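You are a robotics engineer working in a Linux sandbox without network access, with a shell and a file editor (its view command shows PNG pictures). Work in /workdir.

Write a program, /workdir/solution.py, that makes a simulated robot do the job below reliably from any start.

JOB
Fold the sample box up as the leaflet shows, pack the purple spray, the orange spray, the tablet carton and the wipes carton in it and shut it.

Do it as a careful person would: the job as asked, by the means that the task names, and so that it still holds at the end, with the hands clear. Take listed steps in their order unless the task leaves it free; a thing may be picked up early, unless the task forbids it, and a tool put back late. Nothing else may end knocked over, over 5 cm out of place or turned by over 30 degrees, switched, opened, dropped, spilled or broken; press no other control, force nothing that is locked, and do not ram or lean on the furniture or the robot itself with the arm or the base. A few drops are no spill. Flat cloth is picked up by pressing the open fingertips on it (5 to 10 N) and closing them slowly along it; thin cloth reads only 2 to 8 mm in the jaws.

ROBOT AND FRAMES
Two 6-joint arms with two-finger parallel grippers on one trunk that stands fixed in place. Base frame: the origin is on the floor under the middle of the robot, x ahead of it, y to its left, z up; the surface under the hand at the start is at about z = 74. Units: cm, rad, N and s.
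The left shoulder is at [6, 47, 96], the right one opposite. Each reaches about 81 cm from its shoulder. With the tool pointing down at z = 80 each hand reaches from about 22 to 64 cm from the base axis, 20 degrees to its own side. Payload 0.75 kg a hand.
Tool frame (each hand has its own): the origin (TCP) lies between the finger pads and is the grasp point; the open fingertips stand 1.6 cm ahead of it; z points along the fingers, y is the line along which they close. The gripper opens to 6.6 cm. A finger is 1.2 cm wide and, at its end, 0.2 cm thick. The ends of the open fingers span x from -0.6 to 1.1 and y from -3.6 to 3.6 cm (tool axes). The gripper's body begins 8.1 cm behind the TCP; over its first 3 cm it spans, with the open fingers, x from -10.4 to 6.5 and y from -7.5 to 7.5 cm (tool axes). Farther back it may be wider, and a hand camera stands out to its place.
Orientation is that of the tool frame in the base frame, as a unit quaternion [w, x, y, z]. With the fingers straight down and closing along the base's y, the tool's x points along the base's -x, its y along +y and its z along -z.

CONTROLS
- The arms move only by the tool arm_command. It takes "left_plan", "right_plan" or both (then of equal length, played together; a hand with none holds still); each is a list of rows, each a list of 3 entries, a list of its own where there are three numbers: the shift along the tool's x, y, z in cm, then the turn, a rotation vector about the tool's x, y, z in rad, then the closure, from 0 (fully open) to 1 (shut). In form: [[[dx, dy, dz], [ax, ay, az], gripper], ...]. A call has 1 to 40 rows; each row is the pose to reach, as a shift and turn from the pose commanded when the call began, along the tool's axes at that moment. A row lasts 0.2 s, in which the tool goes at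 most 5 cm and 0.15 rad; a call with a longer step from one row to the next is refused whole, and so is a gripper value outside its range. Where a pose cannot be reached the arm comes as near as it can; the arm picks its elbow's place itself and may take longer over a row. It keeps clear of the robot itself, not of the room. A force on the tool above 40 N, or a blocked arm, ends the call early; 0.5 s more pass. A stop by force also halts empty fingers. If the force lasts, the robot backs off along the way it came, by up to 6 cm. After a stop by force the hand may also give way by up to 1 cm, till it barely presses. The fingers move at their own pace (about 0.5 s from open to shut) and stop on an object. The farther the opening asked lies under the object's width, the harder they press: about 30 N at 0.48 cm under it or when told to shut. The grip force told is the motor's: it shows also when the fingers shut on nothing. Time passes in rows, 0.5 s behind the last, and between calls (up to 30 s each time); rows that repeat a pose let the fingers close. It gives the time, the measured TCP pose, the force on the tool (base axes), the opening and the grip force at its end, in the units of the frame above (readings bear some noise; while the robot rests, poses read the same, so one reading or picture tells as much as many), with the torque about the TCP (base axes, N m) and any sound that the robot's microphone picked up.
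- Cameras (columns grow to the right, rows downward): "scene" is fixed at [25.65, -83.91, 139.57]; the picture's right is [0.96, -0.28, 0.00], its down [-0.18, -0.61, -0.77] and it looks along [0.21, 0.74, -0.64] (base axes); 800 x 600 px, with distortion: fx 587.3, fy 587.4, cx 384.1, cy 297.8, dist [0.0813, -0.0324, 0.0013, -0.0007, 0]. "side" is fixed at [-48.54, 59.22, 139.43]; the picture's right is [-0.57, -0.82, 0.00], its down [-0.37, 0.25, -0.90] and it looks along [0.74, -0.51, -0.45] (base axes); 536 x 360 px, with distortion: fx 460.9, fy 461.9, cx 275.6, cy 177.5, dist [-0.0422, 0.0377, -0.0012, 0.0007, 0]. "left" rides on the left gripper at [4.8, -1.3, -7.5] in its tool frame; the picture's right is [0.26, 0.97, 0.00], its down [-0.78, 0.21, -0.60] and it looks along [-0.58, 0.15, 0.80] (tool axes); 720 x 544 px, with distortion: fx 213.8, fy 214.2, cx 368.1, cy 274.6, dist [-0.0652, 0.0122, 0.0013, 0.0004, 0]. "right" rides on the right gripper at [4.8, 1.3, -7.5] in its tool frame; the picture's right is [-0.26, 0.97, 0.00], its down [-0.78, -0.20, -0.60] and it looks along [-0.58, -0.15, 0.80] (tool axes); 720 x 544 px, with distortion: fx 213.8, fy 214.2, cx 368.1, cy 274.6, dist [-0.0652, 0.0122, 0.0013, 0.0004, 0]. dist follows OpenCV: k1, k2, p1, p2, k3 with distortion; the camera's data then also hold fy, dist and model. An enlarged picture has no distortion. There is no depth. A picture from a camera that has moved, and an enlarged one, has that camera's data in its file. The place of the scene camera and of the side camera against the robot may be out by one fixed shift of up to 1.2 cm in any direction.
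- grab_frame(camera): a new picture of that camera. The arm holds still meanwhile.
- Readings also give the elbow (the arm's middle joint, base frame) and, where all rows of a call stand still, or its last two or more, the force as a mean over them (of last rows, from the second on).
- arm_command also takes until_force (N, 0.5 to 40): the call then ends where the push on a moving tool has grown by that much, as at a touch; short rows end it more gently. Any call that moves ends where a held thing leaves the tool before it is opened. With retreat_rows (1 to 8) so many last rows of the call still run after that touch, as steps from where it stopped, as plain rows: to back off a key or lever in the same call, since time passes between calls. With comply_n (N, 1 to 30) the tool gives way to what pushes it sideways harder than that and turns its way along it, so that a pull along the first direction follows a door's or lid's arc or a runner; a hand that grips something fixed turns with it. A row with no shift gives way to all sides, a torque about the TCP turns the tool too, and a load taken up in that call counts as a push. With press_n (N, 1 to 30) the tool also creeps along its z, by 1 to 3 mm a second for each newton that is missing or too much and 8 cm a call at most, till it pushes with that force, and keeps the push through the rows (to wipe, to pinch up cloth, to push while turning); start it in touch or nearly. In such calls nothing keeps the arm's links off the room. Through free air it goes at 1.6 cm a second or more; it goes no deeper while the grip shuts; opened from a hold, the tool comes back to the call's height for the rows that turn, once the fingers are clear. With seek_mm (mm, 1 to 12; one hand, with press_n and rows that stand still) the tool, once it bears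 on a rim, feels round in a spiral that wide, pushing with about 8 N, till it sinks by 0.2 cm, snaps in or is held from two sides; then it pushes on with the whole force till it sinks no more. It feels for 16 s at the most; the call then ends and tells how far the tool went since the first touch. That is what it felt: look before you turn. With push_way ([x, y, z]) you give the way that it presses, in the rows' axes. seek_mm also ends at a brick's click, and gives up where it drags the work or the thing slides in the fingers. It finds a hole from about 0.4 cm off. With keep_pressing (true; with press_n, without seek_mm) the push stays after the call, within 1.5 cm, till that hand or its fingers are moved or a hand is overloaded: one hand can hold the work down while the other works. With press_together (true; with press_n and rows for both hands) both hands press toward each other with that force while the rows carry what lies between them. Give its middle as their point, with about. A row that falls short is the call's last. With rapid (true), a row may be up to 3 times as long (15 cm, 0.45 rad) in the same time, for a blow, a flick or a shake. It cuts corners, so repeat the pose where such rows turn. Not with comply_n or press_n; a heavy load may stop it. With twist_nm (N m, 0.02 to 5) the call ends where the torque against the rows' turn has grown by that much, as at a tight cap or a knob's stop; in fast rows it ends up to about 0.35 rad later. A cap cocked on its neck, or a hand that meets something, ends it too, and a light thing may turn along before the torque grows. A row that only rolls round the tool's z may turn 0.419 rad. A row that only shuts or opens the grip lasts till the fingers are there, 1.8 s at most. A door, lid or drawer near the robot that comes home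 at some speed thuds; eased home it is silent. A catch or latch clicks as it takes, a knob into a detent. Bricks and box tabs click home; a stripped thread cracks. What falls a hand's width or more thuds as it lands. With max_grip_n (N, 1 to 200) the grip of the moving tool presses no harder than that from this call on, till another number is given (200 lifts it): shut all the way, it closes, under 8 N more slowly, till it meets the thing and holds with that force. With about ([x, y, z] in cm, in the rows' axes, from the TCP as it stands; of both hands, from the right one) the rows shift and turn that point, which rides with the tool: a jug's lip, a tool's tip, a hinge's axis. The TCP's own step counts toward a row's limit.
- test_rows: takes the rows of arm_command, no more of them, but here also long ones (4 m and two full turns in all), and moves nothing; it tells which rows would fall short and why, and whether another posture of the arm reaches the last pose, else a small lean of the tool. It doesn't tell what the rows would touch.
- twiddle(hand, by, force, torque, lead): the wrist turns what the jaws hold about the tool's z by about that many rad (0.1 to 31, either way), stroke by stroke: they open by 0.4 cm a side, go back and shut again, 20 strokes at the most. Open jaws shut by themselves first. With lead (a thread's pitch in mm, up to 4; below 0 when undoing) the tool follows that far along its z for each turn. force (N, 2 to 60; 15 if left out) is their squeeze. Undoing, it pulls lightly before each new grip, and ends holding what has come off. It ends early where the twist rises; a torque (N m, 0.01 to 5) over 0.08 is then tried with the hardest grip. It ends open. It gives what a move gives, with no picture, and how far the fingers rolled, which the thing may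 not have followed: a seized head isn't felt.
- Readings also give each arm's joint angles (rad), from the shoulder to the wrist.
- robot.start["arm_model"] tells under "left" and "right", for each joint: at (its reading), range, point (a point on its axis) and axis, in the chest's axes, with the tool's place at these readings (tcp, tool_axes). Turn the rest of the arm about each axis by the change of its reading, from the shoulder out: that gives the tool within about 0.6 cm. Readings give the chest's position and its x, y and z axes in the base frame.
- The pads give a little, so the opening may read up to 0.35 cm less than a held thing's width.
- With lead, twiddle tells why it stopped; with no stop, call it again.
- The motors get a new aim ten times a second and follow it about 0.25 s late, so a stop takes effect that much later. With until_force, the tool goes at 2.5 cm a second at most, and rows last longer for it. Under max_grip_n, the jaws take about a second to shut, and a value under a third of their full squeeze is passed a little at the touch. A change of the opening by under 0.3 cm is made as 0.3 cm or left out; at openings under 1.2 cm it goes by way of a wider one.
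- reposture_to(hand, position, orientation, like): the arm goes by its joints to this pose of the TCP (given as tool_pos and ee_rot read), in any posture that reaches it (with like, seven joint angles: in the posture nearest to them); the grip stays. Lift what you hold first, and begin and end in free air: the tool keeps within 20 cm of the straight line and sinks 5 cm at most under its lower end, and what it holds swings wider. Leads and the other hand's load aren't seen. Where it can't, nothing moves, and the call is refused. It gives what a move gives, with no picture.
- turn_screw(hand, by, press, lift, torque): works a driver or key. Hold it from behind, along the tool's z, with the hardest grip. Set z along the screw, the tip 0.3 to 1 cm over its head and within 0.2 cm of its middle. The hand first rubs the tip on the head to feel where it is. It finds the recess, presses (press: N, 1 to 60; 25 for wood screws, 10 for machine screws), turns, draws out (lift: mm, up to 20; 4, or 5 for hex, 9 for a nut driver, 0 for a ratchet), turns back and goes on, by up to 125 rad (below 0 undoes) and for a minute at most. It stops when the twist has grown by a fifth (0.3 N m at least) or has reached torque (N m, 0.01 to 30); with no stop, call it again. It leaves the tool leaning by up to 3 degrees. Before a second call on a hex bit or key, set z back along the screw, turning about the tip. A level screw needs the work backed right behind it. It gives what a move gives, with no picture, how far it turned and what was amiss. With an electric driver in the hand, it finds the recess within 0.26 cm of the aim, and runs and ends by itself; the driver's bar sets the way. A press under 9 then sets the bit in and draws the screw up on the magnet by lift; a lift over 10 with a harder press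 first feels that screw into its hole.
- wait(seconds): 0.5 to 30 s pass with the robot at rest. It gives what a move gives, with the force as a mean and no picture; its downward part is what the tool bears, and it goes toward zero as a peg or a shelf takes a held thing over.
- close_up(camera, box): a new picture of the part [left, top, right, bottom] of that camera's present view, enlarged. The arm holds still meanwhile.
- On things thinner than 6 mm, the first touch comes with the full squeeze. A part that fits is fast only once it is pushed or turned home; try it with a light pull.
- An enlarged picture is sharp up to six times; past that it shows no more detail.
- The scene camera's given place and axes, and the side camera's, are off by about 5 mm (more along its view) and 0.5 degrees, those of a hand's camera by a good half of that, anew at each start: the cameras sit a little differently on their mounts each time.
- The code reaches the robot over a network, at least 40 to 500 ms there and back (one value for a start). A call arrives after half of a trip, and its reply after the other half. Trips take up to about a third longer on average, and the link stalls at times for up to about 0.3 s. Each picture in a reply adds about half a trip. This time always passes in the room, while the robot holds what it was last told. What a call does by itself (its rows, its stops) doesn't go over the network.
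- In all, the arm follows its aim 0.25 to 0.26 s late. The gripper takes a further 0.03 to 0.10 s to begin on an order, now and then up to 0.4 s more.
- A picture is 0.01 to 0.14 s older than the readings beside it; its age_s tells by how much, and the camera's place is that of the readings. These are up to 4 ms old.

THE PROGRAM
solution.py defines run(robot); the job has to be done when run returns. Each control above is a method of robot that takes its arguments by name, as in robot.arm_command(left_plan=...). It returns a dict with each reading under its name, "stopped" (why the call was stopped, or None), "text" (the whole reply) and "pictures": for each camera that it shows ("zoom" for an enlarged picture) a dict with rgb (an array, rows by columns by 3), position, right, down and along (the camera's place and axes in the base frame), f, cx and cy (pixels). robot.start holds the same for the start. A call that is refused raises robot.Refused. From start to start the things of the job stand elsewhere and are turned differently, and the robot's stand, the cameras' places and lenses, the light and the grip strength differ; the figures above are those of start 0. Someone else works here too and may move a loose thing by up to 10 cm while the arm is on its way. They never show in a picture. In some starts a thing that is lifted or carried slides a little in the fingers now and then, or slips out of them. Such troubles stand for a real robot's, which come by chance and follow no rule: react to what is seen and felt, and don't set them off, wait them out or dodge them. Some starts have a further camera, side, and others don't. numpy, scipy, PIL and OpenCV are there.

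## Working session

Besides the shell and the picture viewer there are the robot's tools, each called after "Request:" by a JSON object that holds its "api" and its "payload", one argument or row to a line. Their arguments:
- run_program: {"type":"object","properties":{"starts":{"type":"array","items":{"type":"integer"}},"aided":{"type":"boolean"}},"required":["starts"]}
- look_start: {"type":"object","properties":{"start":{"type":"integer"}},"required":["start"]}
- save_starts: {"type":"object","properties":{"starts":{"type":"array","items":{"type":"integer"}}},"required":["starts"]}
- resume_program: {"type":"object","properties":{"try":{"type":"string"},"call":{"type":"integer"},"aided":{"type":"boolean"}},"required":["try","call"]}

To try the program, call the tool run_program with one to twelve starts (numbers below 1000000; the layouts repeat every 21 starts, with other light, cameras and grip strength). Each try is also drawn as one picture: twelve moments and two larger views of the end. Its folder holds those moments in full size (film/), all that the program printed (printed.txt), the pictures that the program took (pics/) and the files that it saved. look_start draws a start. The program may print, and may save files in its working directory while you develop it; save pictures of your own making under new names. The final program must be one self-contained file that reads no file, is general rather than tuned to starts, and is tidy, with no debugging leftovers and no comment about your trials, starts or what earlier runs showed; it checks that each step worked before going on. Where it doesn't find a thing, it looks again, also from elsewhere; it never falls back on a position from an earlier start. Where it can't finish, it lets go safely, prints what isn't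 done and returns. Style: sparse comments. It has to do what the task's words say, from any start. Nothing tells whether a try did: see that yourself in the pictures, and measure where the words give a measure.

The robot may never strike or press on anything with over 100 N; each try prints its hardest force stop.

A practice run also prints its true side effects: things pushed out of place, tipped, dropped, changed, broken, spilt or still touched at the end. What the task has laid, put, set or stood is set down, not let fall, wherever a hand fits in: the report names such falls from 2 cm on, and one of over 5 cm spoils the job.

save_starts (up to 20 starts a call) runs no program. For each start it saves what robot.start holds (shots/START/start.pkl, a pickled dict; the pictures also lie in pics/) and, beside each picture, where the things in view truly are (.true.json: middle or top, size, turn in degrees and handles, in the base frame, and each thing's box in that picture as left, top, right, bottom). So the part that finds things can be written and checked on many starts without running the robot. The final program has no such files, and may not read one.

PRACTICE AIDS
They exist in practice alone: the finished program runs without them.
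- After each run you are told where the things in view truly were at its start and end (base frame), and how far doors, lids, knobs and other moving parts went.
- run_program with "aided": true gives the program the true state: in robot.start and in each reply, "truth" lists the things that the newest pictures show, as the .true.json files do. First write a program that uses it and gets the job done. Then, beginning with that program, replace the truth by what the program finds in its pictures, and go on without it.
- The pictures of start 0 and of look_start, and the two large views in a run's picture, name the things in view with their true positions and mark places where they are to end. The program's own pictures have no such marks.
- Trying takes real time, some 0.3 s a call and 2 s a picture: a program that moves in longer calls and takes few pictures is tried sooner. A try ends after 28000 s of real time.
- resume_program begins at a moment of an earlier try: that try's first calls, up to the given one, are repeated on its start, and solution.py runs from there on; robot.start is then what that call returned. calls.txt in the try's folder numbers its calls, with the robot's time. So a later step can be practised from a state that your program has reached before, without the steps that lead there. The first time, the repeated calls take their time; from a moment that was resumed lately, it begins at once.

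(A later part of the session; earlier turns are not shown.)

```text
truly, at the start (base frame, cm): sample box middle [45.1, -3.2, 74.1], turned 171.0 degrees; purple spray middle [39.0, 26.3, 76.1], turned -76.0 degrees; sample box inside top [45.0, -3.4, 74.3], turned 171.0 degrees; orange spray middle [40.5, 20.1, 76.1], turned -76.0 degrees; tablet carton middle [53.6, 25.3, 75.1], turned 130.0 degrees; wipes carton middle [66.6, 21.7, 75.0], turned -146.0 degrees; sample box right side middle [33.1, -1.4, 74.1], turned to 0.0 degrees (shut 90.0, open 0.0); sample box right back ear middle [31.6, -11.8, 74.1], turned to 0.0 degrees (shut 90.0, open 0.0); sample box back wall middle [43.5, -13.6, 74.1], turned to -0.0 degrees (shut 90.0, open 0.0); sample box right front ear middle [34.7, 9.2, 74.1], turned to -0.0 degrees (shut 90.0, open 0.0); bottle rest middle [39.7, 23.2, 74.6], turned -76.0 degrees; sample box front wall middle [46.6, 7.3, 74.1], turned to -0.0 degrees (shut 90.0, open 0.0); sample box right lid wing middle [31.0, -22.2, 74.1], turned to 0.0 degrees (shut 90.0, open 0.0); sample box wall top middle [47.0, 10.0, 74.1], turned to -0.0 degrees (shut 90.0, open 0.0); sample box lid middle [42.0, -23.6, 74.1], turned to 0.0 degrees (shut 90.0, open 0.0); sample box inner wall middle [47.4, 12.6, 74.1], turned to 0.0 degrees (shut 90.0, open 0.0)
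truly, at the end (base frame, cm): sample box middle [34.1, 1.2, 74.1], turned 167.0 degrees; purple spray middle [32.6, -4.2, 75.9], turned -105.0 degrees; orange spray middle [33.7, -0.6, 75.8], turned 78.0 degrees; tablet carton middle [30.9, 4.3, 75.4], turned 77.0 degrees; wipes carton middle [38.4, 2.4, 75.3], turned 167.0 degrees; bottle rest middle [39.6, 24.1, 74.6], turned -77.0 degrees; sample box right front ear middle [29.3, 10.4, 76.6], turned to 89.6 degrees (shut 90.0, open 0.0); sample box wall top middle [35.9, 8.8, 79.0], turned to 83.8 degrees (shut 90.0, open 0.0); sample box front wall middle [36.0, 9.2, 76.6], turned to 89.4 degrees (shut 90.0, open 0.0); sample box inner wall middle [35.8, 8.5, 76.7], turned to 95.3 degrees (shut 90.0, open 0.0); sample box lid flap middle [35.7, 8.0, 76.7], turned to 85.9 degrees (shut 90.0, open 0.0); sample box back wall middle [32.2, -6.8, 76.6], turned to 87.4 degrees (shut 90.0, open 0.0); sample box left back ear middle [39.0, -8.0, 76.6], turned to 89.4 degrees (shut 90.0, open 0.0); sample box right back ear middle [25.5, -4.8, 76.6], turned to 89.4 degrees (shut 90.0, open 0.0); sample box right side middle [24.7, 3.4, 76.6], turned to 89.4 degrees (shut 90.0, open 0.0); sample box right lid wing middle [25.1, 2.9, 76.9], turned to 91.3 degrees (shut 90.0, open 0.0)
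truly, parts that move: sample box right side turns from 90 (shut) to 0 (open) degrees: 0 at the start, 0 to 161.5 on the way, 89.4 at the end; sample box right back ear turns from 90 (shut) to 0 (open) degrees: 0 at the start, -78.9 to 169.8 on the way, 89.4 at the end; sample box back wall turns from 90 (shut) to 0 (open) degrees: -0 at the start, -0.3 to 90.6 on the way, 87.4 at the end; sample box right front ear turns from 90 (shut) to 0 (open) degrees: -0 at the start, -78.9 to 167.9 on the way, 89.6 at the end; sample box front wall turns from 90 (shut) to 0 (open) degrees: -0 at the start, -0.2 to 90.6 on the way, 89.4 at the end; sample box right lid wing turns from 90 (shut) to 0 (open) degrees: 0 at the start, 0 to 164.6 on the way, 91.3 at the end; sample box wall top turns from 90 (shut) to 0 (open) degrees: -0 at the start, -0 to 97.9 on the way, 83.8 at the end; sample box lid turns from 90 (shut) to 0 (open) degrees: 0 at the start, -1.2 to 93.8 on the way, 93.8 at the end
the box is folded, packed and shut

start 69: the program ran to its end; ended at 2401 s after 1831 calls; force stops 2, the hardest at 40 N; side effects: none; picture: runs/104_start69/film.png
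truly, at the start (base frame, cm): sample box middle [47.9, -7.4, 74.1], turned -165.0 degrees; purple spray middle [39.1, 17.7, 76.1], turned 92.0 degrees; sample box inside top [47.9, -7.5, 74.3], turned -165.0 degrees; orange spray middle [38.9, 24.1, 76.1], turned 92.0 degrees; tablet carton middle [71.8, 23.4, 75.1], turned 26.0 degrees; wipes carton middle [59.1, 24.7, 75.0], turned 72.0 degrees; sample box right side middle [36.3, -10.6, 74.1], turned to 0.0 degrees (shut 90.0, open 0.0); sample box right front ear middle [33.4, -0.2, 74.1], turned to -0.0 degrees (shut 90.0, open 0.0); bottle rest middle [39.1, 20.9, 74.6], turned 92.0 degrees; sample box right back ear middle [39.1, -20.7, 74.1], turned to 0.0 degrees (shut 90.0, open 0.0); sample box front wall middle [45.1, 2.8, 74.1], turned to -0.0 degrees (shut 90.0, open 0.0); sample box wall top middle [44.4, 5.5, 74.1], turned to -0.0 degrees (shut 90.0, open 0.0); sample box back wall middle [50.7, -17.6, 74.1], turned to -0.0 degrees (shut 90.0, open 0.0); sample box inner wall middle [43.7, 8.1, 74.1], turned to 0.0 degrees (shut 90.0, open 0.0); sample box right lid wing middle [42.8, -30.5, 74.1], turned to 0.0 degrees (shut 90.0, open 0.0); sample box left side middle [59.5, -4.2, 74.1], turned to 0.0 degrees (shut 90.0, open 0.0)
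truly, at the end (base frame, cm): sample box wall top middle [36.8, 13.6, 79.0], turned to 86.5 degrees (shut 90.0, open 0.0); sample box inner wall middle [36.8, 13.3, 76.6], turned to 94.0 degrees (shut 90.0, open 0.0); sample box front wall middle [36.8, 14.0, 76.6], turned to 89.5 degrees (shut 90.0, open 0.0); sample box lid flap middle [36.8, 12.8, 76.6], turned to 84.3 degrees (shut 90.0, open 0.0); sample box back wall middle [36.4, -2.5, 76.6], turned to 87.4 degrees (shut 90.0, open 0.0); sample box right front ear middle [30.1, 13.8, 76.6], turned to 89.6 degrees (shut 90.0, open 0.0); sample box lid middle [36.6, 5.1, 78.8], turned to 93.9 degrees (shut 90.0, open 0.0); sample box right back ear middle [29.4, -1.9, 76.6], turned to 89.4 degrees (shut 90.0, open 0.0); bottle rest middle [39.3, 20.9, 74.6], turned 92.0 degrees; sample box left lid wing middle [45.8, 5.1, 76.9], turned to 87.8 degrees (shut 90.0, open 0.0); sample box left side middle [46.3, 5.5, 76.6], turned to 89.5 degrees (shut 90.0, open 0.0); sample box right lid wing middle [27.4, 5.6, 76.9], turned to 89.8 degrees (shut 90.0, open 0.0); sample box right side middle [26.9, 6.0, 76.6], turned to 89.5 degrees (shut 90.0, open 0.0); box leaflet middle [76.4, -5.5, 87.3], turned -77.0 degrees
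truly, parts that move: sample box right side turns from 90 (shut) to 0 (open) degrees: 0 at the start, 0 to 161.4 on the way, 89.5 at the end; sample box right front ear turns from 90 (shut) to 0 (open) degrees: -0 at the start, -78.9 to 166.5 on the way, 89.6 at the end; sample box right back ear turns from 90 (shut) to 0 (open) degrees: 0 at the start, -78.9 to 168.1 on the way, 89.4 at the end; sample box front wall turns from 90 (shut) to 0 (open) degrees: -0 at the start, -2.8 to 90.6 on the way, 89.5 at the end; sample box wall top turns from 90 (shut) to 0 (open) degrees: -0 at the start, -0 to 97.5 on the way, 86.5 at the end; sample box back wall turns from 90 (shut) to 0 (open) degrees: -0 at the start, -0.6 to 90.5 on the way, 87.4 at the end; sample box inner wall turns from 90 (shut) to 0 (open) degrees: 0 at the start, 0 to 109.7 on the way, 94 at the end; sample box right lid wing turns from 90 (shut) to 0 (open) degrees: 0 at the start, 0 to 165.8 on the way, 89.8 at the end
the box is folded, packed and shut

start 70: the program ran to its end; ended at 2391 s after 1409 calls; force stops 0; side effects: none; picture: runs/104_start70/film.png
truly, at the start (base frame, cm): sample box middle [42.3, -9.8, 74.1], turned -173.0 degrees; purple spray middle [33.7, 25.0, 76.1], turned -65.0 degrees; sample box inside top [42.3, -10.0, 74.3], turned -173.0 degrees; orange spray middle [36.3, 19.2, 76.1], turned -65.0 degrees; tablet carton middle [48.7, 27.0, 75.1], turned -71.0 degrees; wipes carton middle [53.9, 17.4, 75.0], turned -116.0 degrees; bottle rest middle [34.9, 22.1, 74.6], turned -65.0 degrees; sample box right front ear middle [29.1, -0.5, 74.1], turned to -0.0 degrees (shut 90.0, open 0.0); sample box right side middle [30.3, -11.2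, 74.1], turned to 0.0 degrees (shut 90.0, open 0.0); sample box front wall middle [41.1, 0.7, 74.1], turned to -0.0 degrees (shut 90.0, open 0.0); sample box wall top middle [40.8, 3.4, 74.1], turned to -0.0 degrees (shut 90.0, open 0.0); sample box inner wall middle [40.5, 6.1, 74.1], turned to 0.0 degrees (shut 90.0, open 0.0); sample box right back ear middle [31.6, -21.6, 74.1], turned to 0.0 degrees (shut 90.0, open 0.0); sample box back wall middle [43.5, -20.3, 74.1], turned to -0.0 degrees (shut 90.0, open 0.0); sample box left front ear middle [53.0, 2.3, 74.1], turned to -0.0 degrees (shut 90.0, open 0.0); sample box left side middle [54.3, -8.4, 74.1], turned to 0.0 degrees (shut 90.0, open 0.0)
truly, at the end (base frame, cm): sample box middle [36.1, 3.9, 74.1], turned -172.0 degrees; orange spray middle [36.4, 1.0, 75.9], turned -83.0 degrees; wipes carton middle [39.5, 6.7, 75.3], turned -82.0 degrees; bottle rest middle [34.8, 22.6, 74.6], turned -66.0 degrees; sample box wall top middle [35.0, 11.7, 79.0], turned to 85.7 degrees (shut 90.0, open 0.0); sample box front wall middle [34.9, 12.0, 76.6], turned to 89.4 degrees (shut 90.0, open 0.0); sample box inner wall middle [35.0, 11.3, 76.6], turned to 93.4 degrees (shut 90.0, open 0.0); sample box lid flap middle [35.1, 10.9, 76.5], turned to 85.5 degrees (shut 90.0, open 0.0); sample box right back ear middle [30.3, -4.8, 76.6], turned to 89.4 degrees (shut 90.0, open 0.0); sample box lid middle [36.2, 3.2, 78.7], turned to 94.2 degrees (shut 90.0, open 0.0); sample box right side middle [26.5, 2.6, 76.6], turned to 89.8 degrees (shut 90.0, open 0.0); folded teal t-shirt middle [47.6, -62.0, 76.9], turned -89.0 degrees; sample box right lid wing middle [27.0, 2.2, 76.9], turned to 89.5 degrees (shut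 90.0, open 0.0); sample box back wall middle [37.3, -4.3, 76.6], turned to 87.5 degrees (shut 90.0, open 0.0); folded teal t-shirt middle [47.2, -61.8, 74.9], turned -91.0 degrees; sample box left side middle [45.7, 5.3, 76.6], turned to 89.8 degrees (shut 90.0, open 0.0)
truly, parts that move: sample box right front ear turns from 90 (shut) to 0 (open) degrees: -0 at the start, -78.2 to 165.5 on the way, 89.6 at the end; sample box right side turns from 90 (shut) to 0 (open) degrees: 0 at the start, 0 to 160.9 on the way, 89.8 at the end; sample box front wall turns from 90 (shut) to 0 (open) degrees: -0 at the start, -2.9 to 90.7 on the way, 89.4 at the end; sample box wall top turns from 90 (shut) to 0 (open) degrees: -0 at the start, -0 to 97.7 on the way, 85.7 at the end; sample box inner wall turns from 90 (shut) to 0 (open) degrees: 0 at the start, 0 to 110 on the way, 93.4 at the end; sample box right back ear turns from 90 (shut) to 0 (open) degrees: 0 at the start, -78.1 to 168.7 on the way, 89.4 at the end; sample box back wall turns from 90 (shut) to 0 (open) degrees: -0 at the start, -0.1 to 90.5 on the way, 87.5 at the end; sample box left front ear turns from 90 (shut) to 0 (open) degrees: -0 at the start, -77.8 to 172 on the way, 89.6 at the end
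the box is folded, packed and shut
```

```bash
cd /workdir; echo == 57; cat runs/104_start57/printed.txt | tail -20; tail -8 runs/104_start57/log.txt | cut -c1-200; tail -5 runs/104_start57/calls.txt | cut -c1-250; ls -la runs/104_start57; echo == 58; sed -n '/ lift /,$p' runs/104_start58/log.txt | cut -c1-190; echo == 63; sed -n '/check orange spray True/,$p' runs/104_start63/log.txt | head -16 | cut -c1-190
```

```text
== 57
  75  100    register 1299 1.00
  79  106    register 913 1.00
  83  109    register 1029 0.98
  87  116    register 816 1.00
  93  126    register 1263 1.00
  97  131    register 1192 1.00
 101  137    register 1209 1.00
 107  146    register 758 0.97
107 146.0 s grab_frame
108 147.2 s reposture_to
109 147.4 s test_rows
110 151.1 s arm_command
111 152.8 s close_up
total 1384
drwxr-xr-x   4 agent agent    4096 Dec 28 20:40 .
drwxr-xr-x 178 agent agent    4096 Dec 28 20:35 ..
-rw-r--r--   1 agent agent    2414 Jan  1  1970 calls.txt
drwxr-xr-x   2 agent agent    4096 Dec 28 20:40 film
-rw-r--r--   1 agent agent 1254791 Jan  1  1970 film.png
-rw-r--r--   1 agent agent     866 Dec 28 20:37 log.txt
drwxr-xr-x   2 agent agent    4096 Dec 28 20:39 pics
-rw-r--r--   1 agent agent       0 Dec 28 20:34 printed.txt
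-rw-r--r--   1 agent agent  131436 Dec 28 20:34 solution.py
== 58
1135 1545 lift right ('-', 1, 78, 24)
1139 1548    miss left -0.11 [-0.2   0.04]
1147 1561   top op 0.23 | (30.9,-0.4,34) back=0 lid=1 rear ear+=90 rear ear-=92 wing+=88 wing-=91
1157 1570    look 2 [-0.   -0.07 -0.79] {'rim': -6} | (30.9,-0.3,35) back=27 lid=-1
1169 1583   check purple spray False [22.51 15.95  0.3 ] -20 | err 0.1,0.4,3 true 40.2,25.6,76.1,12 tilt 90
1183 1609 pick left purple spray (Grip(spin=0, lean=0, along=0, width=3.1), 0) | err 0.2,0.5,2 true 40.2,25.6,76.1,12 tilt 90
1186 1612   between True | err 0.3,0.7,4 true 40.2,25.6,76.1,12 tilt 90
1188 1615    miss left 0.23 [-0.08 -0.03]
1190 1619   gripped 2.94 16.3N [-0.46 -0.01] | err 0.2,0.4,2 true 40.2,25.7,76.2,11 tilt 90
1199 1630    look 2 [ 0.02 -0.11 -0.53] {'rim': -7} | (30.9,-0.3,35) 
1202 1634 put [-1.62 -5.65  0.3 ] 180 cost 0.4 op 2.94 | err -0.4,0.1,2 true 33.2,-5.6,83.0,213 tilt 90
1208 1639   down -0.17 off [-0.08  0.18] [-0.05  0.09] op 2.94 | err -0.1,0.1,2 true 32.9,-5.6,75.8,213 tilt 90
1213 1644   check purple spray True [-1.55 -5.23  0.3 ] 178 | err -0.1,0.2,0 true 32.7,-5.3,75.9,213 tilt 90
1225 1657   check orange spray False [20.14 10.09  0.3 ] -23 | err 0.2,0.4,1 true 41.4,19.5,76.1,11 tilt 90
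1234 1669 pick left orange spray (Grip(spin=0, lean=0, along=0, width=3.1), 0) | err 0.2,0.6,2 true 41.4,19.5,76.1,11 tilt 90
1237 1672   between True | err 0.4,0.5,1 true 41.4,19.5,76.1,11 tilt 90
1239 1675    miss left 0.22 [-0.22 -0.05]
1241 1679   gripped 2.95 17.0N [-0.41  0.03] | err 0.2,0.5,2 true 41.4,19.6,76.2,11 tilt 90
1248 1687    look 2 [ 0.01 -0.1  -0.54] {'rim': -6} | (30.9,-0.3,35) 
1251 1691 put [-1.61 -1.22  0.3 ] 0 cost 9.4 op 2.95 | err 0.2,0.6,3 true 30.0,-2.4,82.9,32 tilt 89
1257 1696   down -0.16 off [0.02 0.31] [ 0.1  -0.23] op 2.95 | err -0.3,0.9,3 true 30.5,-2.7,75.8,32 tilt 89
1262 1700   check orange spray True [-1.45 -1.78  0.3 ] -2 | err 0.2,0.5,1 true 30.5,-2.7,75.8,32 tilt 90
1263 1700   check tablet carton False [32.76  5.48  0.3 ] -134 | err -0.3,0.2,-9 true 54.9,23.1,75.1,-90 tilt 0
1272 1714 pick left tablet carton (Grip(spin=0, lean=-12, along=0, width=4.0), 0) | err 0.0,0.6,2 true 54.9,23.1,75.1,-90 tilt 0
1275 1718   between True | err -0.1,0.7,0 true 54.9,23.1,75.1,-90 tilt 0
1277 1721    miss left -0.31 [ 0.04 -0.27]
1279 1726   gripped 3.92 7.2N [ 0.34 -0.26] | err -0.4,0.6,0 true 55.3,23.1,75.2,-89 tilt 0
1284 1731 !! stopped in row 6 (left hand): the held thing left the tool, of 23
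1292 1736    look 2 [ 0.03  0.   -0.6 ] {'rim': -6} | (30.9,-0.3,35) 
1292 1736 !! the tablet carton has slipped out of the fingers
1296 1740   check tablet carton False [30.42  4.29  0.3 ] 42 | err -0.0,0.4,0 true 53.4,20.7,75.1,-104 tilt 0
1307 1755 pick left tablet carton (Grip(spin=0, lean=12, along=0, width=4.0), 0) | err 0.0,0.4,-1 true 53.4,20.7,75.1,-104 tilt 0
1310 1758   between True | err 0.1,0.3,0 true 53.4,20.7,75.1,-104 tilt 0
1312 1761    miss left -0.37 [-0.36 -0.04]
1314 1766   gripped 3.92 7.1N [-0.38  0.01] | err 0.3,0.4,0 true 53.1,20.7,75.2,-105 tilt 0
1324 1780 put [3.85 3.39 0.3 ] -90 cost 0.0 op 3.92 | err 0.2,0.7,-0 true 31.8,4.4,82.3,125 tilt 1
1330 1785   down 0.23 off [-0.23  0.06] [-0.24 -0.15] op 3.94 | err -0.3,1.5,-0 true 32.3,3.6,75.4,125 tilt 0
1335 1789   check tablet carton True [3.52 2.26 0.3 ] -90 | err 0.0,0.4,0 true 32.3,3.6,75.4,125 tilt 0
1336 1789   check wipes carton False [39.96  2.93  0.3 ] 67 | err -0.4,0.1,-2 true 62.2,25.3,75.0,104 tilt 0
1347 1805 pick left wipes carton (Grip(spin=0, lean=12, along=0, width=4.5), -10) | err -0.2,0.4,0 true 62.2,25.3,75.0,104 tilt 0
1350 1808   between True | err -0.2,0.4,0 true 62.2,25.3,75.0,104 tilt 0
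1352 1810    miss left -0.35 [ 0.05 -0.25]
1354 1815   gripped 4.6 7.1N [ 0.29 -0.37] | err -0.2,0.4,0 true 62.2,25.3,75.0,104 tilt 0
1366 1831 put [-3.79  3.58  0.3 ] -90 cost 0.0 op 4.59 | err -0.3,0.7,0 true 26.1,0.1,82.6,-55 tilt 10
1372 1837   down -0.44 off [0.04 0.09] [ 0.09 -0.18] op 4.54 | err -1.0,1.5,1 true 26.8,-0.7,75.3,-56 tilt 7
1377 1843   check wipes carton True [-3.47  2.14  0.3 ] -89 | err -0.0,0.4,1 true 26.9,-0.6,75.3,-55 tilt 0
1378 1843   check purple spray True [-1.51 -5.71  0.3 ] -179 | err -0.0,0.2,1 true 33.0,-5.7,75.9,215 tilt 90
1379 1843   check orange spray True [-1.51 -2.66  0.3 ] -1 | err 0.2,0.4,-1 true 31.0,-3.4,75.9,35 tilt 90
1380 1843   check tablet carton True [3.58 2.4  0.3 ] 90 | err 0.2,0.4,-0 true 32.3,3.6,75.4,125 tilt 0
1381 1843   check wipes carton True [-3.44  2.18  0.3 ] -89 | err -0.0,0.4,1 true 26.9,-0.6,75.3,-55 tilt 0
1383 1843    look 2 [-0.11  0.08 -0.44]  | (31.0,-0.4,35) back=25 lid=-1 flap=63
1401 1872 push 12 -45 24 -46 | (31.0,-0.4,35) back=25 lid=-1 flap=63 rear ear+=90 rear ear-=92 wing+=88 wing-=90
1405 1876    miss left -0.32 [-0.39 -0.28]
1407 1878 !! there is no card under the left hand
1443 1940    look 12 LOST | (35.0,21.1,0) back=21 lid=-1 flap=63
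1443 1940 !! the box cannot be made out; not done: shutting it
== 63
1212 1850   check orange spray True [ 1.4 -1.4  0.3] 178 | err -0.0,0.2,-1 true 32.7,-0.4,75.8,169 tilt 90
1214 1850   check tablet carton False [31.44 21.    0.3 ] -26 | err -0.0,0.2,7 true 66.2,16.3,75.1,137 tilt 0
1226 1869 pick left tablet carton (Grip(spin=180, lean=34, along=-1.2, width=4.0), 0) | err -0.5,0.5,-2 true 71.4,14.0,75.1,138 tilt 0
1232 1877 pick left tablet carton (Grip(spin=180, lean=46, along=1.2, width=4.0), 0) | err -0.4,0.7,-1 true 75.0,12.4,75.1,139 tilt 0
1232 1877 !! no hand can take the tablet carton
1241 1884    look 3 [-0.01 -0.06 -0.05] {'rim': -5, 'inner': 5} | (31.3,1.2,-10) 
1242 1884   check tablet carton False [40.67 18.88  0.3 ] -33 | err -0.2,0.5,-2 true 75.0,12.4,75.1,139 tilt 0
1245 1884 !! no hand can take the tablet carton
1254 1896    look 3 [ 0.   -0.03 -0.05] {'rim': -5, 'inner': 5} | (31.3,1.2,-10) 
1255 1896   check tablet carton False [40.72 18.93  0.3 ] -32 | err -0.1,0.5,-1 true 75.0,12.4,75.1,139 tilt 0
1258 1896 !! no hand can take the tablet carton
1268 1908   check tablet carton False [40.72 18.93  0.3 ] -31 | err -0.1,0.5,-0 true 75.0,12.4,75.1,139 tilt 0
1271 1908 !! no hand can take the tablet carton
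1281 1919   check tablet carton False [40.73 18.94  0.3 ] -30 | err -0.1,0.5,0 true 75.0,12.4,75.1,139 tilt 0
1284 1919 !! no hand can take the tablet carton
1294 1932   check tablet carton False [40.67 18.95  0.3 ] -32 | err -0.2,0.5,-1 true 75.0,12.4,75.1,139 tilt 0
```

View /workdir/runs/104_start58/film.png

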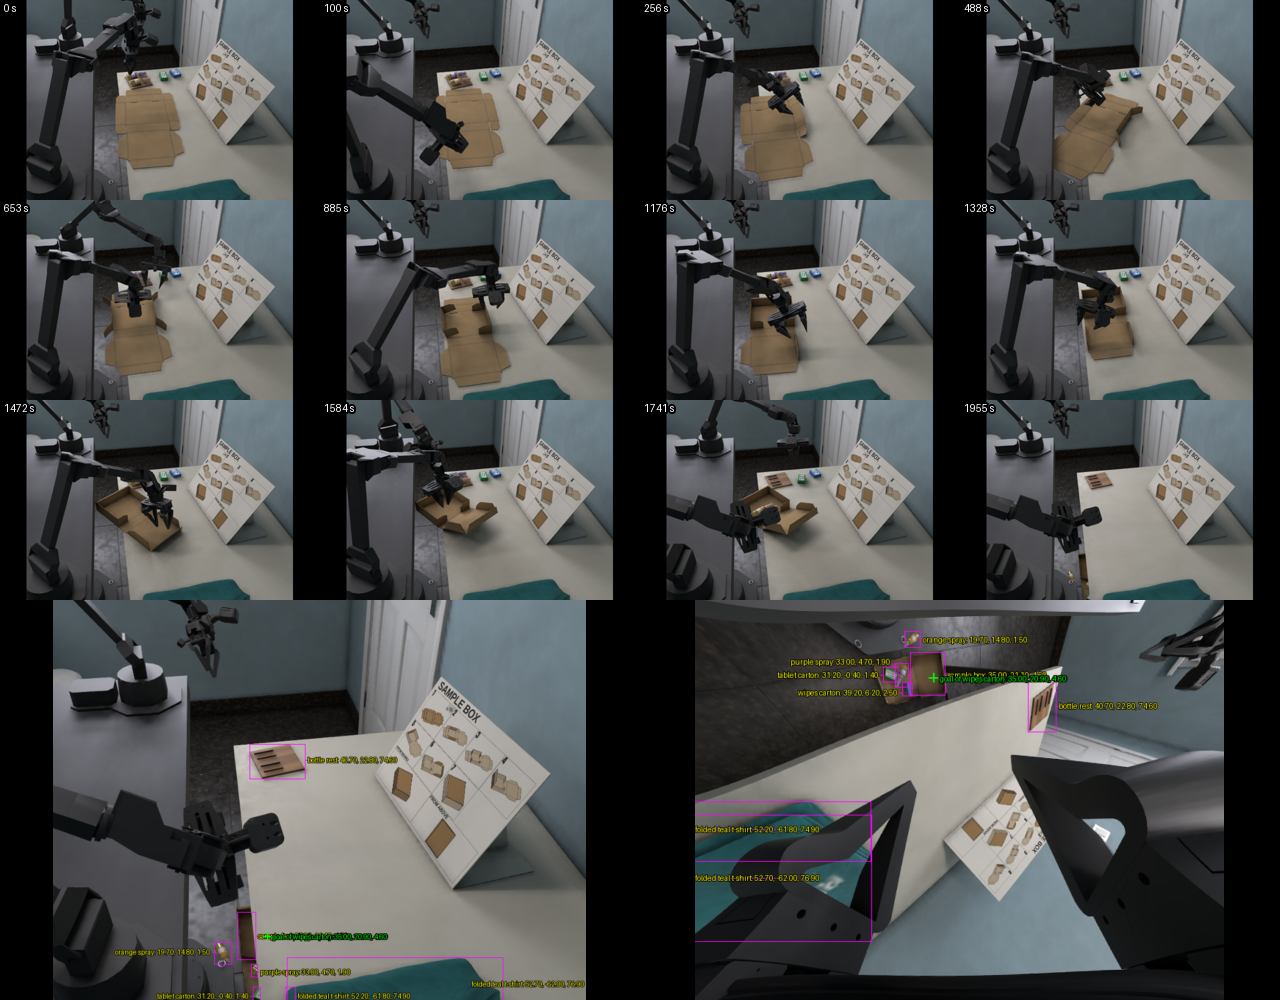

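```bash
cd /workdir && ls && wc -l src/*.py && grep -H "surveyed" runs/10[34]_start*/log.txt | cut -c1-260
```

```text
b.sh
build.sh
exp
final.sh
fuzz.py
fuzz.sh
lg.py
lib.sh
mkres.py
mock.py
mocks.sh
peak.sh
pics
runs
shots
solution.py
src
start0
tmp
tools_montage.py
    61 src/a_math.py
   228 src/b_arm.py
   167 src/c_box.py
   205 src/d_view.py
   121 src/e_goods.py
   252 src/f_plan.py
   318 src/g_moves.py
   312 src/h_eyes.py
   172 src/i_work.py
   303 src/j_fold.py
   226 src/k_pack.py
    26 src/l_job.py
  2391 total
runs/103_start50/log.txt: 112  158 surveyed (43.5,-6.9,-18)  -18.38 edge 28.5 fixed ['scene', 'side'] n [12, 13] misfit 0.93 | (44.4,-7.2,-19) 
runs/103_start51/log.txt: 114  138 surveyed (38.6,-9.3,-4)  -4.10 edge 18.5 fixed ['scene', 'side'] n [12, 13] misfit 1.30 | (38.3,-9.0,-4) 
runs/103_start52/log.txt: 114  165 surveyed (43.9,-9.6,25)  25.22 edge 24.5 fixed ['scene', 'side'] n [13, 13] misfit 0.67 | (43.9,-9.7,25) 
runs/103_start53/log.txt: 114  130 surveyed (46.1,-11.7,25)  25.10 edge 24.0 fixed ['scene', 'side'] n [13, 12] misfit 0.88 | (46.0,-11.4,26) 
runs/103_start54/log.txt: 110  159 surveyed (43.4,-13.2,14)  13.59 edge 24.5 fixed ['scene', 'side'] n [13, 13] misfit 0.74 | (43.3,-13.0,14) 
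runs/103_start55/log.txt: 108  128 surveyed (43.8,-9.1,-27)  -26.98 edge 25.0 fixed ['scene', 'side'] n [13, 13] misfit 0.97 | (43.4,-9.1,-27) 
runs/103_start65/log.txt: 114  173 surveyed (44.1,-5.1,2)  1.57 edge 28.5 fixed ['scene', 'side'] n [13, 13] misfit 0.94 | (44.7,-5.1,2) 
runs/103_start68/log.txt: 114  136 surveyed (46.0,-2.8,22)  22.08 edge 29.0 fixed ['scene', 'side'] n [13, 12] misfit 0.73 | (46.2,-2.8,22) 
runs/104_start56/log.txt: 110  128 surveyed (41.6,-18.4,-11)  -10.51 edge 24.0 fixed ['scene', 'side'] n [13, 13] misfit 1.37 | (41.8,-18.6,-11) 
runs/104_start58/log.txt: 118  156 surveyed (41.2,-3.6,-4)  -3.53 edge 16.0 fixed ['scene', 'side'] n [13, 13] misfit 1.08 | (41.3,-4.1,-4) 
runs/104_start59/log.txt: 108  177 surveyed (39.8,-8.3,-26)  -25.73 edge 24.5 fixed ['scene', 'side'] n [12, 13] misfit 0.79 | (39.9,-8.4,-26) 
runs/104_start60/log.txt: 106  143 surveyed (44.7,-5.1,11)  11.01 edge 18.5 fixed ['scene', 'side'] n [12, 13] misfit 0.85 | (45.5,-5.3,11) 
runs/104_start61/log.txt: 110  134 surveyed (34.9,-6.9,31)  30.84 edge 17.0 fixed ['scene', 'side'] n [13, 13] misfit 0.73 | (35.3,-6.8,31) 
runs/104_start63/log.txt: 110  145 surveyed (43.6,-14.3,-15)  -15.04 edge 24.5 fixed ['scene', 'side'] n [13, 13] misfit 0.78 | (43.4,-14.5,-15) 
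runs/104_start64/log.txt: 108  169 surveyed (42.3,-8.3,-6)  -5.75 edge 24.5 fixed ['scene', 'side'] n [13, 13] misfit 0.90 | (42.3,-7.9,-5) 
runs/104_start66/log.txt: 108  148 surveyed (44.3,-18.0,2)  2.00 edge 24.0 fixed ['scene', 'side'] n [12, 13] misfit 0.85 | (44.8,-18.3,2) 
runs/104_start67/log.txt: 108  150 surveyed (44.9,-3.1,-8)  -8.47 edge 28.0 fixed ['scene', 'side'] n [13, 13] misfit 0.94 | (45.1,-3.2,-9) 
runs/104_start69/log.txt: 108  124 surveyed (48.1,-7.1,15)  15.09 edge 29.5 fixed ['scene', 'side'] n [13, 13] misfit 0.92 | (47.9,-7.4,15) 
runs/104_start70/log.txt: 110  184 surveyed (42.3,-9.5,7)  6.83 edge 24.5 fixed ['scene', 'side'] n [13, 12] misfit 0.75 | (42.3,-9.8,7) 
```

```bash
cd /workdir && cat src/h_eyes.py
```

```text
# ---------------------------------------------------------------- looking

Sighting = namedtuple('Sighting', 'hand q R t weight')
ERRORS = np.repeat([0.05, 0.05, 0.6, 0.009, 0.3, 0.006], 3)
FLAT = np.full(len(CREASES), 0.01)
LINK = block((-4.5, 4.5), (-4.5, 4.5), (-4.5, 4.5))


def matched(views, box, names=PANELS):
    """The length (pixels) of those panels' edges that is in view, and the share of it that the pictures bear out."""
    panel, length, sharp = np.hstack([view.contour(box) for view in views])
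    length = length * np.isin(panel, [list(PANELS).index(name) for name in names])
    return length.sum(), length @ (sharp > 0.35) / (length.sum() + 1)


def recognise(views, guess, changed):
    """The box as the pictures show it, and how unsure (cm or degrees) its x, y, yaw and folds remain."""
    loose = [3 + CREASES.index(name) for name in changed]
    spread = np.array([1.5, 1.5, 4] + [15 if name in changed else 2.5 if abs(guess.angles[name]) > 3 else 0.7 for name in CREASES])
    steps = np.diag([2.0, 2.0, 6.0] + [12.0] * len(CREASES))[[0, 1, 2] + loose]
    step = climb(lambda step: sum(view.cover(guess.stepped(step)) for view in views) - 120 * np.abs(step / spread).sum(),
                 0 * spread, steps, 3)[0]
    found = []
    for box in [guess] + [guess.stepped(step)] * bool(step.any()):
        tried = [copy.copy(view) for view in views]
        box = adjust(tried, box, spread)[0]
        for name in changed:
            box = max((box.folded({name: angle}) for angle in [box.angles[name], *range(-45 * ('ear' in name), 125, 3)]),
                      key=lambda box: sum(view.agreement(box) for view in tried) - 0.5 * abs(box.angles[name] - guess.angles[name]))
        box, known = adjust(tried, box, spread, ((2.5, 1.8), (1.3, 1.0)))
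        found.append((sum(view.agreement(box) for view in tried), box, known, tried))
    _, box, known, views = max(found, key=lambda entry: entry[0])
    doubt = np.sqrt(np.diag(np.linalg.inv(known + np.diag(priors(views, spread)))))[:len(spread)]
    if matched(views, box)[1] < 0.7:
        doubt[:3] = spread[:3]
    for name, index in zip(changed, loose):
        length, share = matched(views, box, [name, 'lid', 'flap', *WINGS] if name in ('back', 'lid') else [name])
        if length < 40 or share < 0.55:
            doubt[index] = spread[index]
    return box, doubt


def cast_about(views, guess, changed):
    """A fresh guess for a box that is far from where it was expected, or folded quite otherwise."""
    def cover(box):
        return sum(view.cover(box) * (np.linalg.norm(view.t - guess.origin) / view.f[0]) ** 2 for view in views)

    def moved(box):
        steps = itertools.product(range(-12, 13, 3), range(-12, 13, 3), range(-45, 46, 15))
        step = climb(lambda step: cover(box.stepped(step)), max(steps, key=lambda step: cover(box.stepped(step))), np.diag([2, 2, 8]), 2)[0]
        return box.stepped(step)

    def refolded(box):
        for name in changed:
            names = [name] + [PANELS[name].parent] * (PANELS[name].parent in changed)
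            box = max([box] + [box.folded(dict(zip(names, angles))) for angles in itertools.product(range(0, 106, 15), repeat=len(names))],
                      key=cover)
        return box

    return max((refolded(moved(guess)), moved(refolded(guess))), key=cover)


def register(view, blank):
    """Move a camera to where its picture of the flat blank puts it; returns what the picture tells, if it is a good one."""
    scale = np.repeat([1, 0.6 / np.linalg.norm(view.t - blank.origin)], 3)

    def score(change):
        moved = copy.copy(view)
        moved.move(*np.split(change * scale, 2))
        return moved.cover(blank) - 60 * change @ change

    view.move(*np.split(climb(score, np.zeros(6), np.eye(6), 2)[0] * scale, 2))
    view.slack = (1.0, scale[3])
    for _ in range(3):
        known = adjust([view], blank, np.r_[1e-3, 1e-3, 1e-3, FLAT])[1][-6:, -6:]
    length, share = matched([view], blank)
    note(f'   register {length:.0f} {share:.2f}') #DEBUG
    return known if length > 400 and share > 0.85 else None


class Eyes:
    """Calibrates the arms and cameras on the flat blank, then keeps track of the box and the goods."""

    def __init__(self, planner):
        self.plan, self.body, self.robot = planner, planner.body, planner.body.robot
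        start = self.robot.start
        self.lens = start['pictures']
        self.white = {camera: white_of(picture) for camera, picture in self.lens.items()}
        self.fixed = {camera: (camera_axes(picture), np.array(picture['position'], float))
                      for camera, picture in self.lens.items() if camera not in HANDS}
        self.errors, self.mount, self.sightings, self.rest = {hand: 0 * ERRORS for hand in HANDS}, {}, [], {}
        for hand in HANDS:
            R, picture = Rotation.from_quat(np.roll(start[hand + '_ee_rot'], -1)).as_matrix(), self.lens[hand]
            self.mount[hand] = R.T @ camera_axes(picture), np.subtract(picture['position'], start[hand + '_tool_pos']) @ R

    def camera(self, hand, q):
        """Where a hand's camera truly is at these joint readings."""
        (R, t), errors = self.mount[hand], self.errors[hand]
        place, axes = self.body.arm[hand].place(q)
        return axes @ turn(errors[15:]) @ R, place + axes @ (t + errors[12:15])

    def robot_parts(self, camera):
        parts = []
        for hand, arm in self.body.arm.items():
            pose, joints = self.body.pose(hand), arm.chain(arm.q)[3]
            parts += [part @ pose.R.T + pose.p for part in np.split(finger_corners(pose.w), 2) + HOUSING * (hand != camera)]
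            parts += [np.vstack([joints[k] + LINK, joints[k + 1] + LINK]) for k in (1, 2) if hand != camera]
        return parts

    def view(self, camera, picture=None):
        picture = picture or self.robot.grab_frame(camera=camera)['pictures'][camera]
        if camera not in HANDS:
            return View(picture, self.white[camera], *self.fixed[camera], self.robot_parts(camera))
        arm, tool = self.body.arm[camera], camera_axes(picture) @ self.mount[camera][0].T
        q = Arm(camera).solve(picture['position'] - tool @ self.mount[camera][1], tool)
        if np.abs(q - arm.q).max() < 0.1:
            arm.q = q
        return View(picture, self.white[camera], *self.camera(camera, arm.q), self.robot_parts(camera))

    def close_view(self, camera):
        """An enlarged view of the box."""
        lens, (R, t) = self.lens[camera], self.fixed.get(camera) or self.camera(camera, self.body.arm[camera].q)
        v = (self.plan.box.world(self.plan.box.points()) - t) @ R
        pixels = v[:, :2] / np.maximum(v[:, 2:], 1) * lens['f'] + [lens['cx'], lens['cy']]
        margin = 5 * lens['f'] / np.linalg.norm(v, axis=1).mean()
        low, high = np.clip([pixels.min(0) - margin, pixels.max(0) + margin], 0, lens['rgb'].shape[1::-1]).astype(int)
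        if (high - low).min() < 40 or (high - low).max() > 450:
            return self.view(camera)
        return self.view(camera, self.robot.close_up(camera=camera, box=low.tolist() + high.tolist())['pictures']['zoom'])

    @staticmethod
    def find_blank(views):
        def score(place):
            return sum(view.cover(Box(*place)) * (np.linalg.norm(view.t - [40, 0, TABLE]) / view.f[0]) ** 2 for view in views)

        seeds = sorted(itertools.product((34, 44, 54), (-24, -12, 0, 12), range(-180, 180, 30)), key=score)[-4:]
        place = max((climb(score, seed, np.diag([4, 4, 12])) for seed in seeds), key=lambda found: found[1])[0]
        for view in views:
            view.slack = (0.8, 0.01)
        box = adjust(views, Box(*place), np.r_[2, 2, 5, FLAT])[0]
        length, share = matched(views, box)
        return box if length > 350 and share > 0.7 else None

    def sight(self, hand):
        """Note where a picture of the flat blank puts the hand's camera, and now and then calibrate anew."""
        box, view = self.plan.box, self.view(hand)
        known = register(view, box)
        if known is not None:
            unsure = np.linalg.inv(known + np.diag(np.repeat([0.01, 10], 3))) + np.diag(np.repeat([0.02, 0.0006], 3) ** 2)
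            self.sightings.append(Sighting(hand, self.body.arm[hand].q, box.R.T @ view.R, box.local(view.t),
                                           np.linalg.cholesky(np.linalg.inv(unsure)).T))
            if self.sighted(hand) in (1, 3, 6):
                self.settle()
        return view

    def sighted(self, hand):
        return sum(sighting.hand == hand for sighting in self.sightings)

    def settle(self):
        """Fit the errors of both arms and cameras, and the blank's place, to all sightings."""
        def misfits(values):
            box, found = self.plan.home.stepped(values[:3] * 1.5), [values]
            for hand, errors in zip(HANDS, values[3:].reshape(2, -1) * ERRORS):
                self.errors[hand] = errors
                self.body.arm[hand].calibrate(errors)
            for hand, q, R, t, weight in self.sightings:
                axes, place = self.camera(hand, q)
                found.append(weight @ np.r_[place - box.world(t), cv2.Rodrigues(axes @ (box.R @ R).T)[0][:, 0]])
            self.plan.box = box
            return np.concatenate(found)

        start = np.concatenate([np.zeros(3)] + [self.errors[hand] / ERRORS for hand in HANDS])
        best = least_squares(misfits, start, loss='soft_l1', f_scale=2.0, max_nfev=40).x
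        misfits(best)
        self.misfit = misfits(best) #DEBUG

    def lookouts(self, hand, count):
        """Poses over the blank that are as unlike each other as the arm's joints allow."""
        box, arm = self.plan.box, self.body.arm[hand]
        poses = [lifted(Pose(box.world((x, y, 0)) - R[:, 2] * 14, R), TABLE + 11)
                 for x, y in itertools.product((-9, 9), (12, -3, -20)) for _, R in attitudes((0, 20, 38))]
        joints = arm.solve(np.array([pose.p for pose in poses]), np.array([pose.R for pose in poses]))
        fit = [k for k in np.flatnonzero(arm.at_ease(joints) & (np.abs(joints[:, 5]) < 2.4))
               if hand_corners(poses[k])[:, 0].min() > 15 and poses[k].p[0] > PLATFORM_X + 5 and self.plan.clears_room([poses[k]])]
        marks, chosen = joints * [3, 3, 3, 1.3, 2, 0.8], []
        while len(chosen) < min(count, len(fit)):
            chosen.append(max(fit, key=lambda k: np.linalg.norm(marks[k] - marks[chosen], axis=1).min(initial=99)))
        while chosen:
            nearest = min(chosen, key=lambda k: np.abs(joints[k] - arm.q).max())
            chosen.remove(nearest)
            yield poses[nearest]

    def visit(self, hand, pose):
        try:
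            self.plan.travel(hand, pose)
        except Trouble as why:
            print(why)
            return False
        return True

    def survey(self):
        """Find the blank, calibrate the arms and the cameras on it and find the table's edge."""
        plan, views = self.plan, []
        plan.box = self.find_blank([self.view(camera, self.lens[camera]) for camera in self.fixed])
        if not plan.box:
            for hand in HANDS:
                plan.park(hand)
            plan.box = self.find_blank([self.view(camera) for camera in self.lens])
        if not plan.box:
            raise Trouble('the flat box is not to be seen')
        plan.home = plan.box
        self.debug('home') #DEBUG
        for hand in HANDS:
            self.sight(hand)
            plan.park(hand)
            self.sight(hand)
        for hand in HANDS:
            views += [self.sight(hand) for pose in self.lookouts(hand, 11) if self.visit(hand, pose)]
            if self.sighted(hand) < 6:
                raise Trouble(f'the {hand} arm could not be calibrated')
            plan.park(hand)
        self.settle()
        plan.home = plan.box
        for camera in list(self.fixed):
            view = self.close_view(camera)
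            if register(view, plan.box) is None:
                del self.fixed[camera]
            else:
                self.fixed[camera] = view.R, view.t
        xs = np.arange(16, 40, 0.5)
        ground = np.stack(np.meshgrid(xs, np.arange(-42, 26), [TABLE]), -1)[:, :, 0]
        bare = sum(view.sample(view.lit * (view.rgb.mean(2) > 0.62) * (view.rgb[..., 0] - view.rgb[..., 2] < BROWN), view.pixels(ground))
                   for view in views)
        plan.table_edge = xs[np.argmax((bare > 1.5).mean(0) > 0.2)]

    def look(self, hand, changed=()):
        """Find the box anew, with more cameras and from elsewhere if need be; changed names creases that have been worked."""
        needed = np.array([0.15, 0.15, 0.8] + [{'rim': 99, 'inner': 12}.get(name, 2.0) if name in changed else 99 for name in CREASES])
        guess = self.plan.box
        for afresh in (False, True):
            views, changed = [], [name for name in CREASES if name in changed or afresh and name == 'back' and 'lid' in changed]
            for view in self.fresh_views(hand) if afresh else self.views(hand):
                views.append(view.without(self.clutter()))
                if len(views) < (len(self.fixed) + 2 if afresh else 1 + bool(changed or self.body.load)):
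                    continue
                if afresh:
                    guess = cast_about(views, self.plan.box, changed)
                box, doubt = recognise(views, guess, changed)
                if (doubt < needed * (1 + 2 * (len(views) > len(self.fixed) + 1))).all():
                    self.plan.box = box
                    return
        if (doubt > 3 * needed)[:3].any():
            raise Trouble('the box cannot be made out')
        self.plan.box = box

    def clutter(self):
        """The goods that are packed or held, whose edges could be taken for the box's."""
        return [item.points() for item in self.plan.contents()] + [
            load * 1.2 @ self.body.pose(hand).R.T + self.body.pose(hand).p for hand, load in self.body.load.items()]

    def views(self, hand):
        view = self.view(hand)
        view.slack = (0.06, 0.002)
        yield view
        for camera in [*self.fixed, other(hand)]:
            yield self.close_view(camera)
        yield from self.views_from_above(hand, [self.plan.box.world((0, y, 0)) for y in (2, -10)])

    def fresh_views(self, hand):
        for one in (hand, other(hand)):
            self.plan.park(one)
        yield from (self.view(camera) for camera in (*self.fixed, *HANDS))
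        yield from self.views_from_above(hand, [self.plan.box.world((0, y, 0)) for y in (2, -10)])

    def views_from_above(self, hand, targets):
        """A view of each target, each time with the hand turned another way."""
        plan, arm, taken = self.plan, self.body.arm[hand], []
        for target in targets:
            poses = [lifted(Pose(target - R[:, 2] * 20, R), TABLE + max(plan.box.top, 12) + 4) for _, R in attitudes((0, 25, 40))]
            joints = arm.solve(np.array([pose.p for pose in poses]), np.array([pose.R for pose in poses]))
            fit = [k for k in np.flatnonzero(arm.at_ease(joints)) if plan.clears_room([poses[k]])
                   and all(angle_between(poses[k], pose) > 1.0 for pose in taken)]
            if fit:
                taken.append(poses[min(fit, key=lambda k: np.abs(joints[k] - arm.q).max() + 2 * poses[k].R[2, 2])])
                plan.make_way(hand, taken[-1])
                if self.visit(hand, taken[-1]):
                    yield self.view(hand)

    def note_goods(self, views):
        """Bring the goods that are not yet packed up to date, as far as these views show them."""
        plan = self.plan
        for kind in KINDS:
            item = None if kind in plan.packed else spot(views, kind)
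            if item:
                plan.goods[kind] = item
                self.rest.setdefault(kind, item.ground() if item.round else NOTHING)
        plan.things = np.vstack([NOTHING, *self.rest.values(), *(item.ground() for item in plan.goods.values())])

    def watch_goods(self):
        self.note_goods([self.view(camera) for camera in [*list(self.fixed)[:1], HANDS[0]]])

    def locate(self, kind, hand):
        """Where that thing is now; it is looked for with every camera, and then from above."""
        views = itertools.chain((self.view(camera) for camera in (hand, *self.fixed, other(hand))),
                                self.views_from_above(HANDS[0], [self.plan.box.origin] + [
                                    np.array([x, y, TABLE]) for x, y in ((36, 20), (54, 22), (66, 20), (52, 2), (34, 4))]))
        item = next(filter(None, (spot([view], kind) for view in views)), None)
        if not item:
            raise Trouble(f'the {kind.name} is not to be seen')
        return item
```

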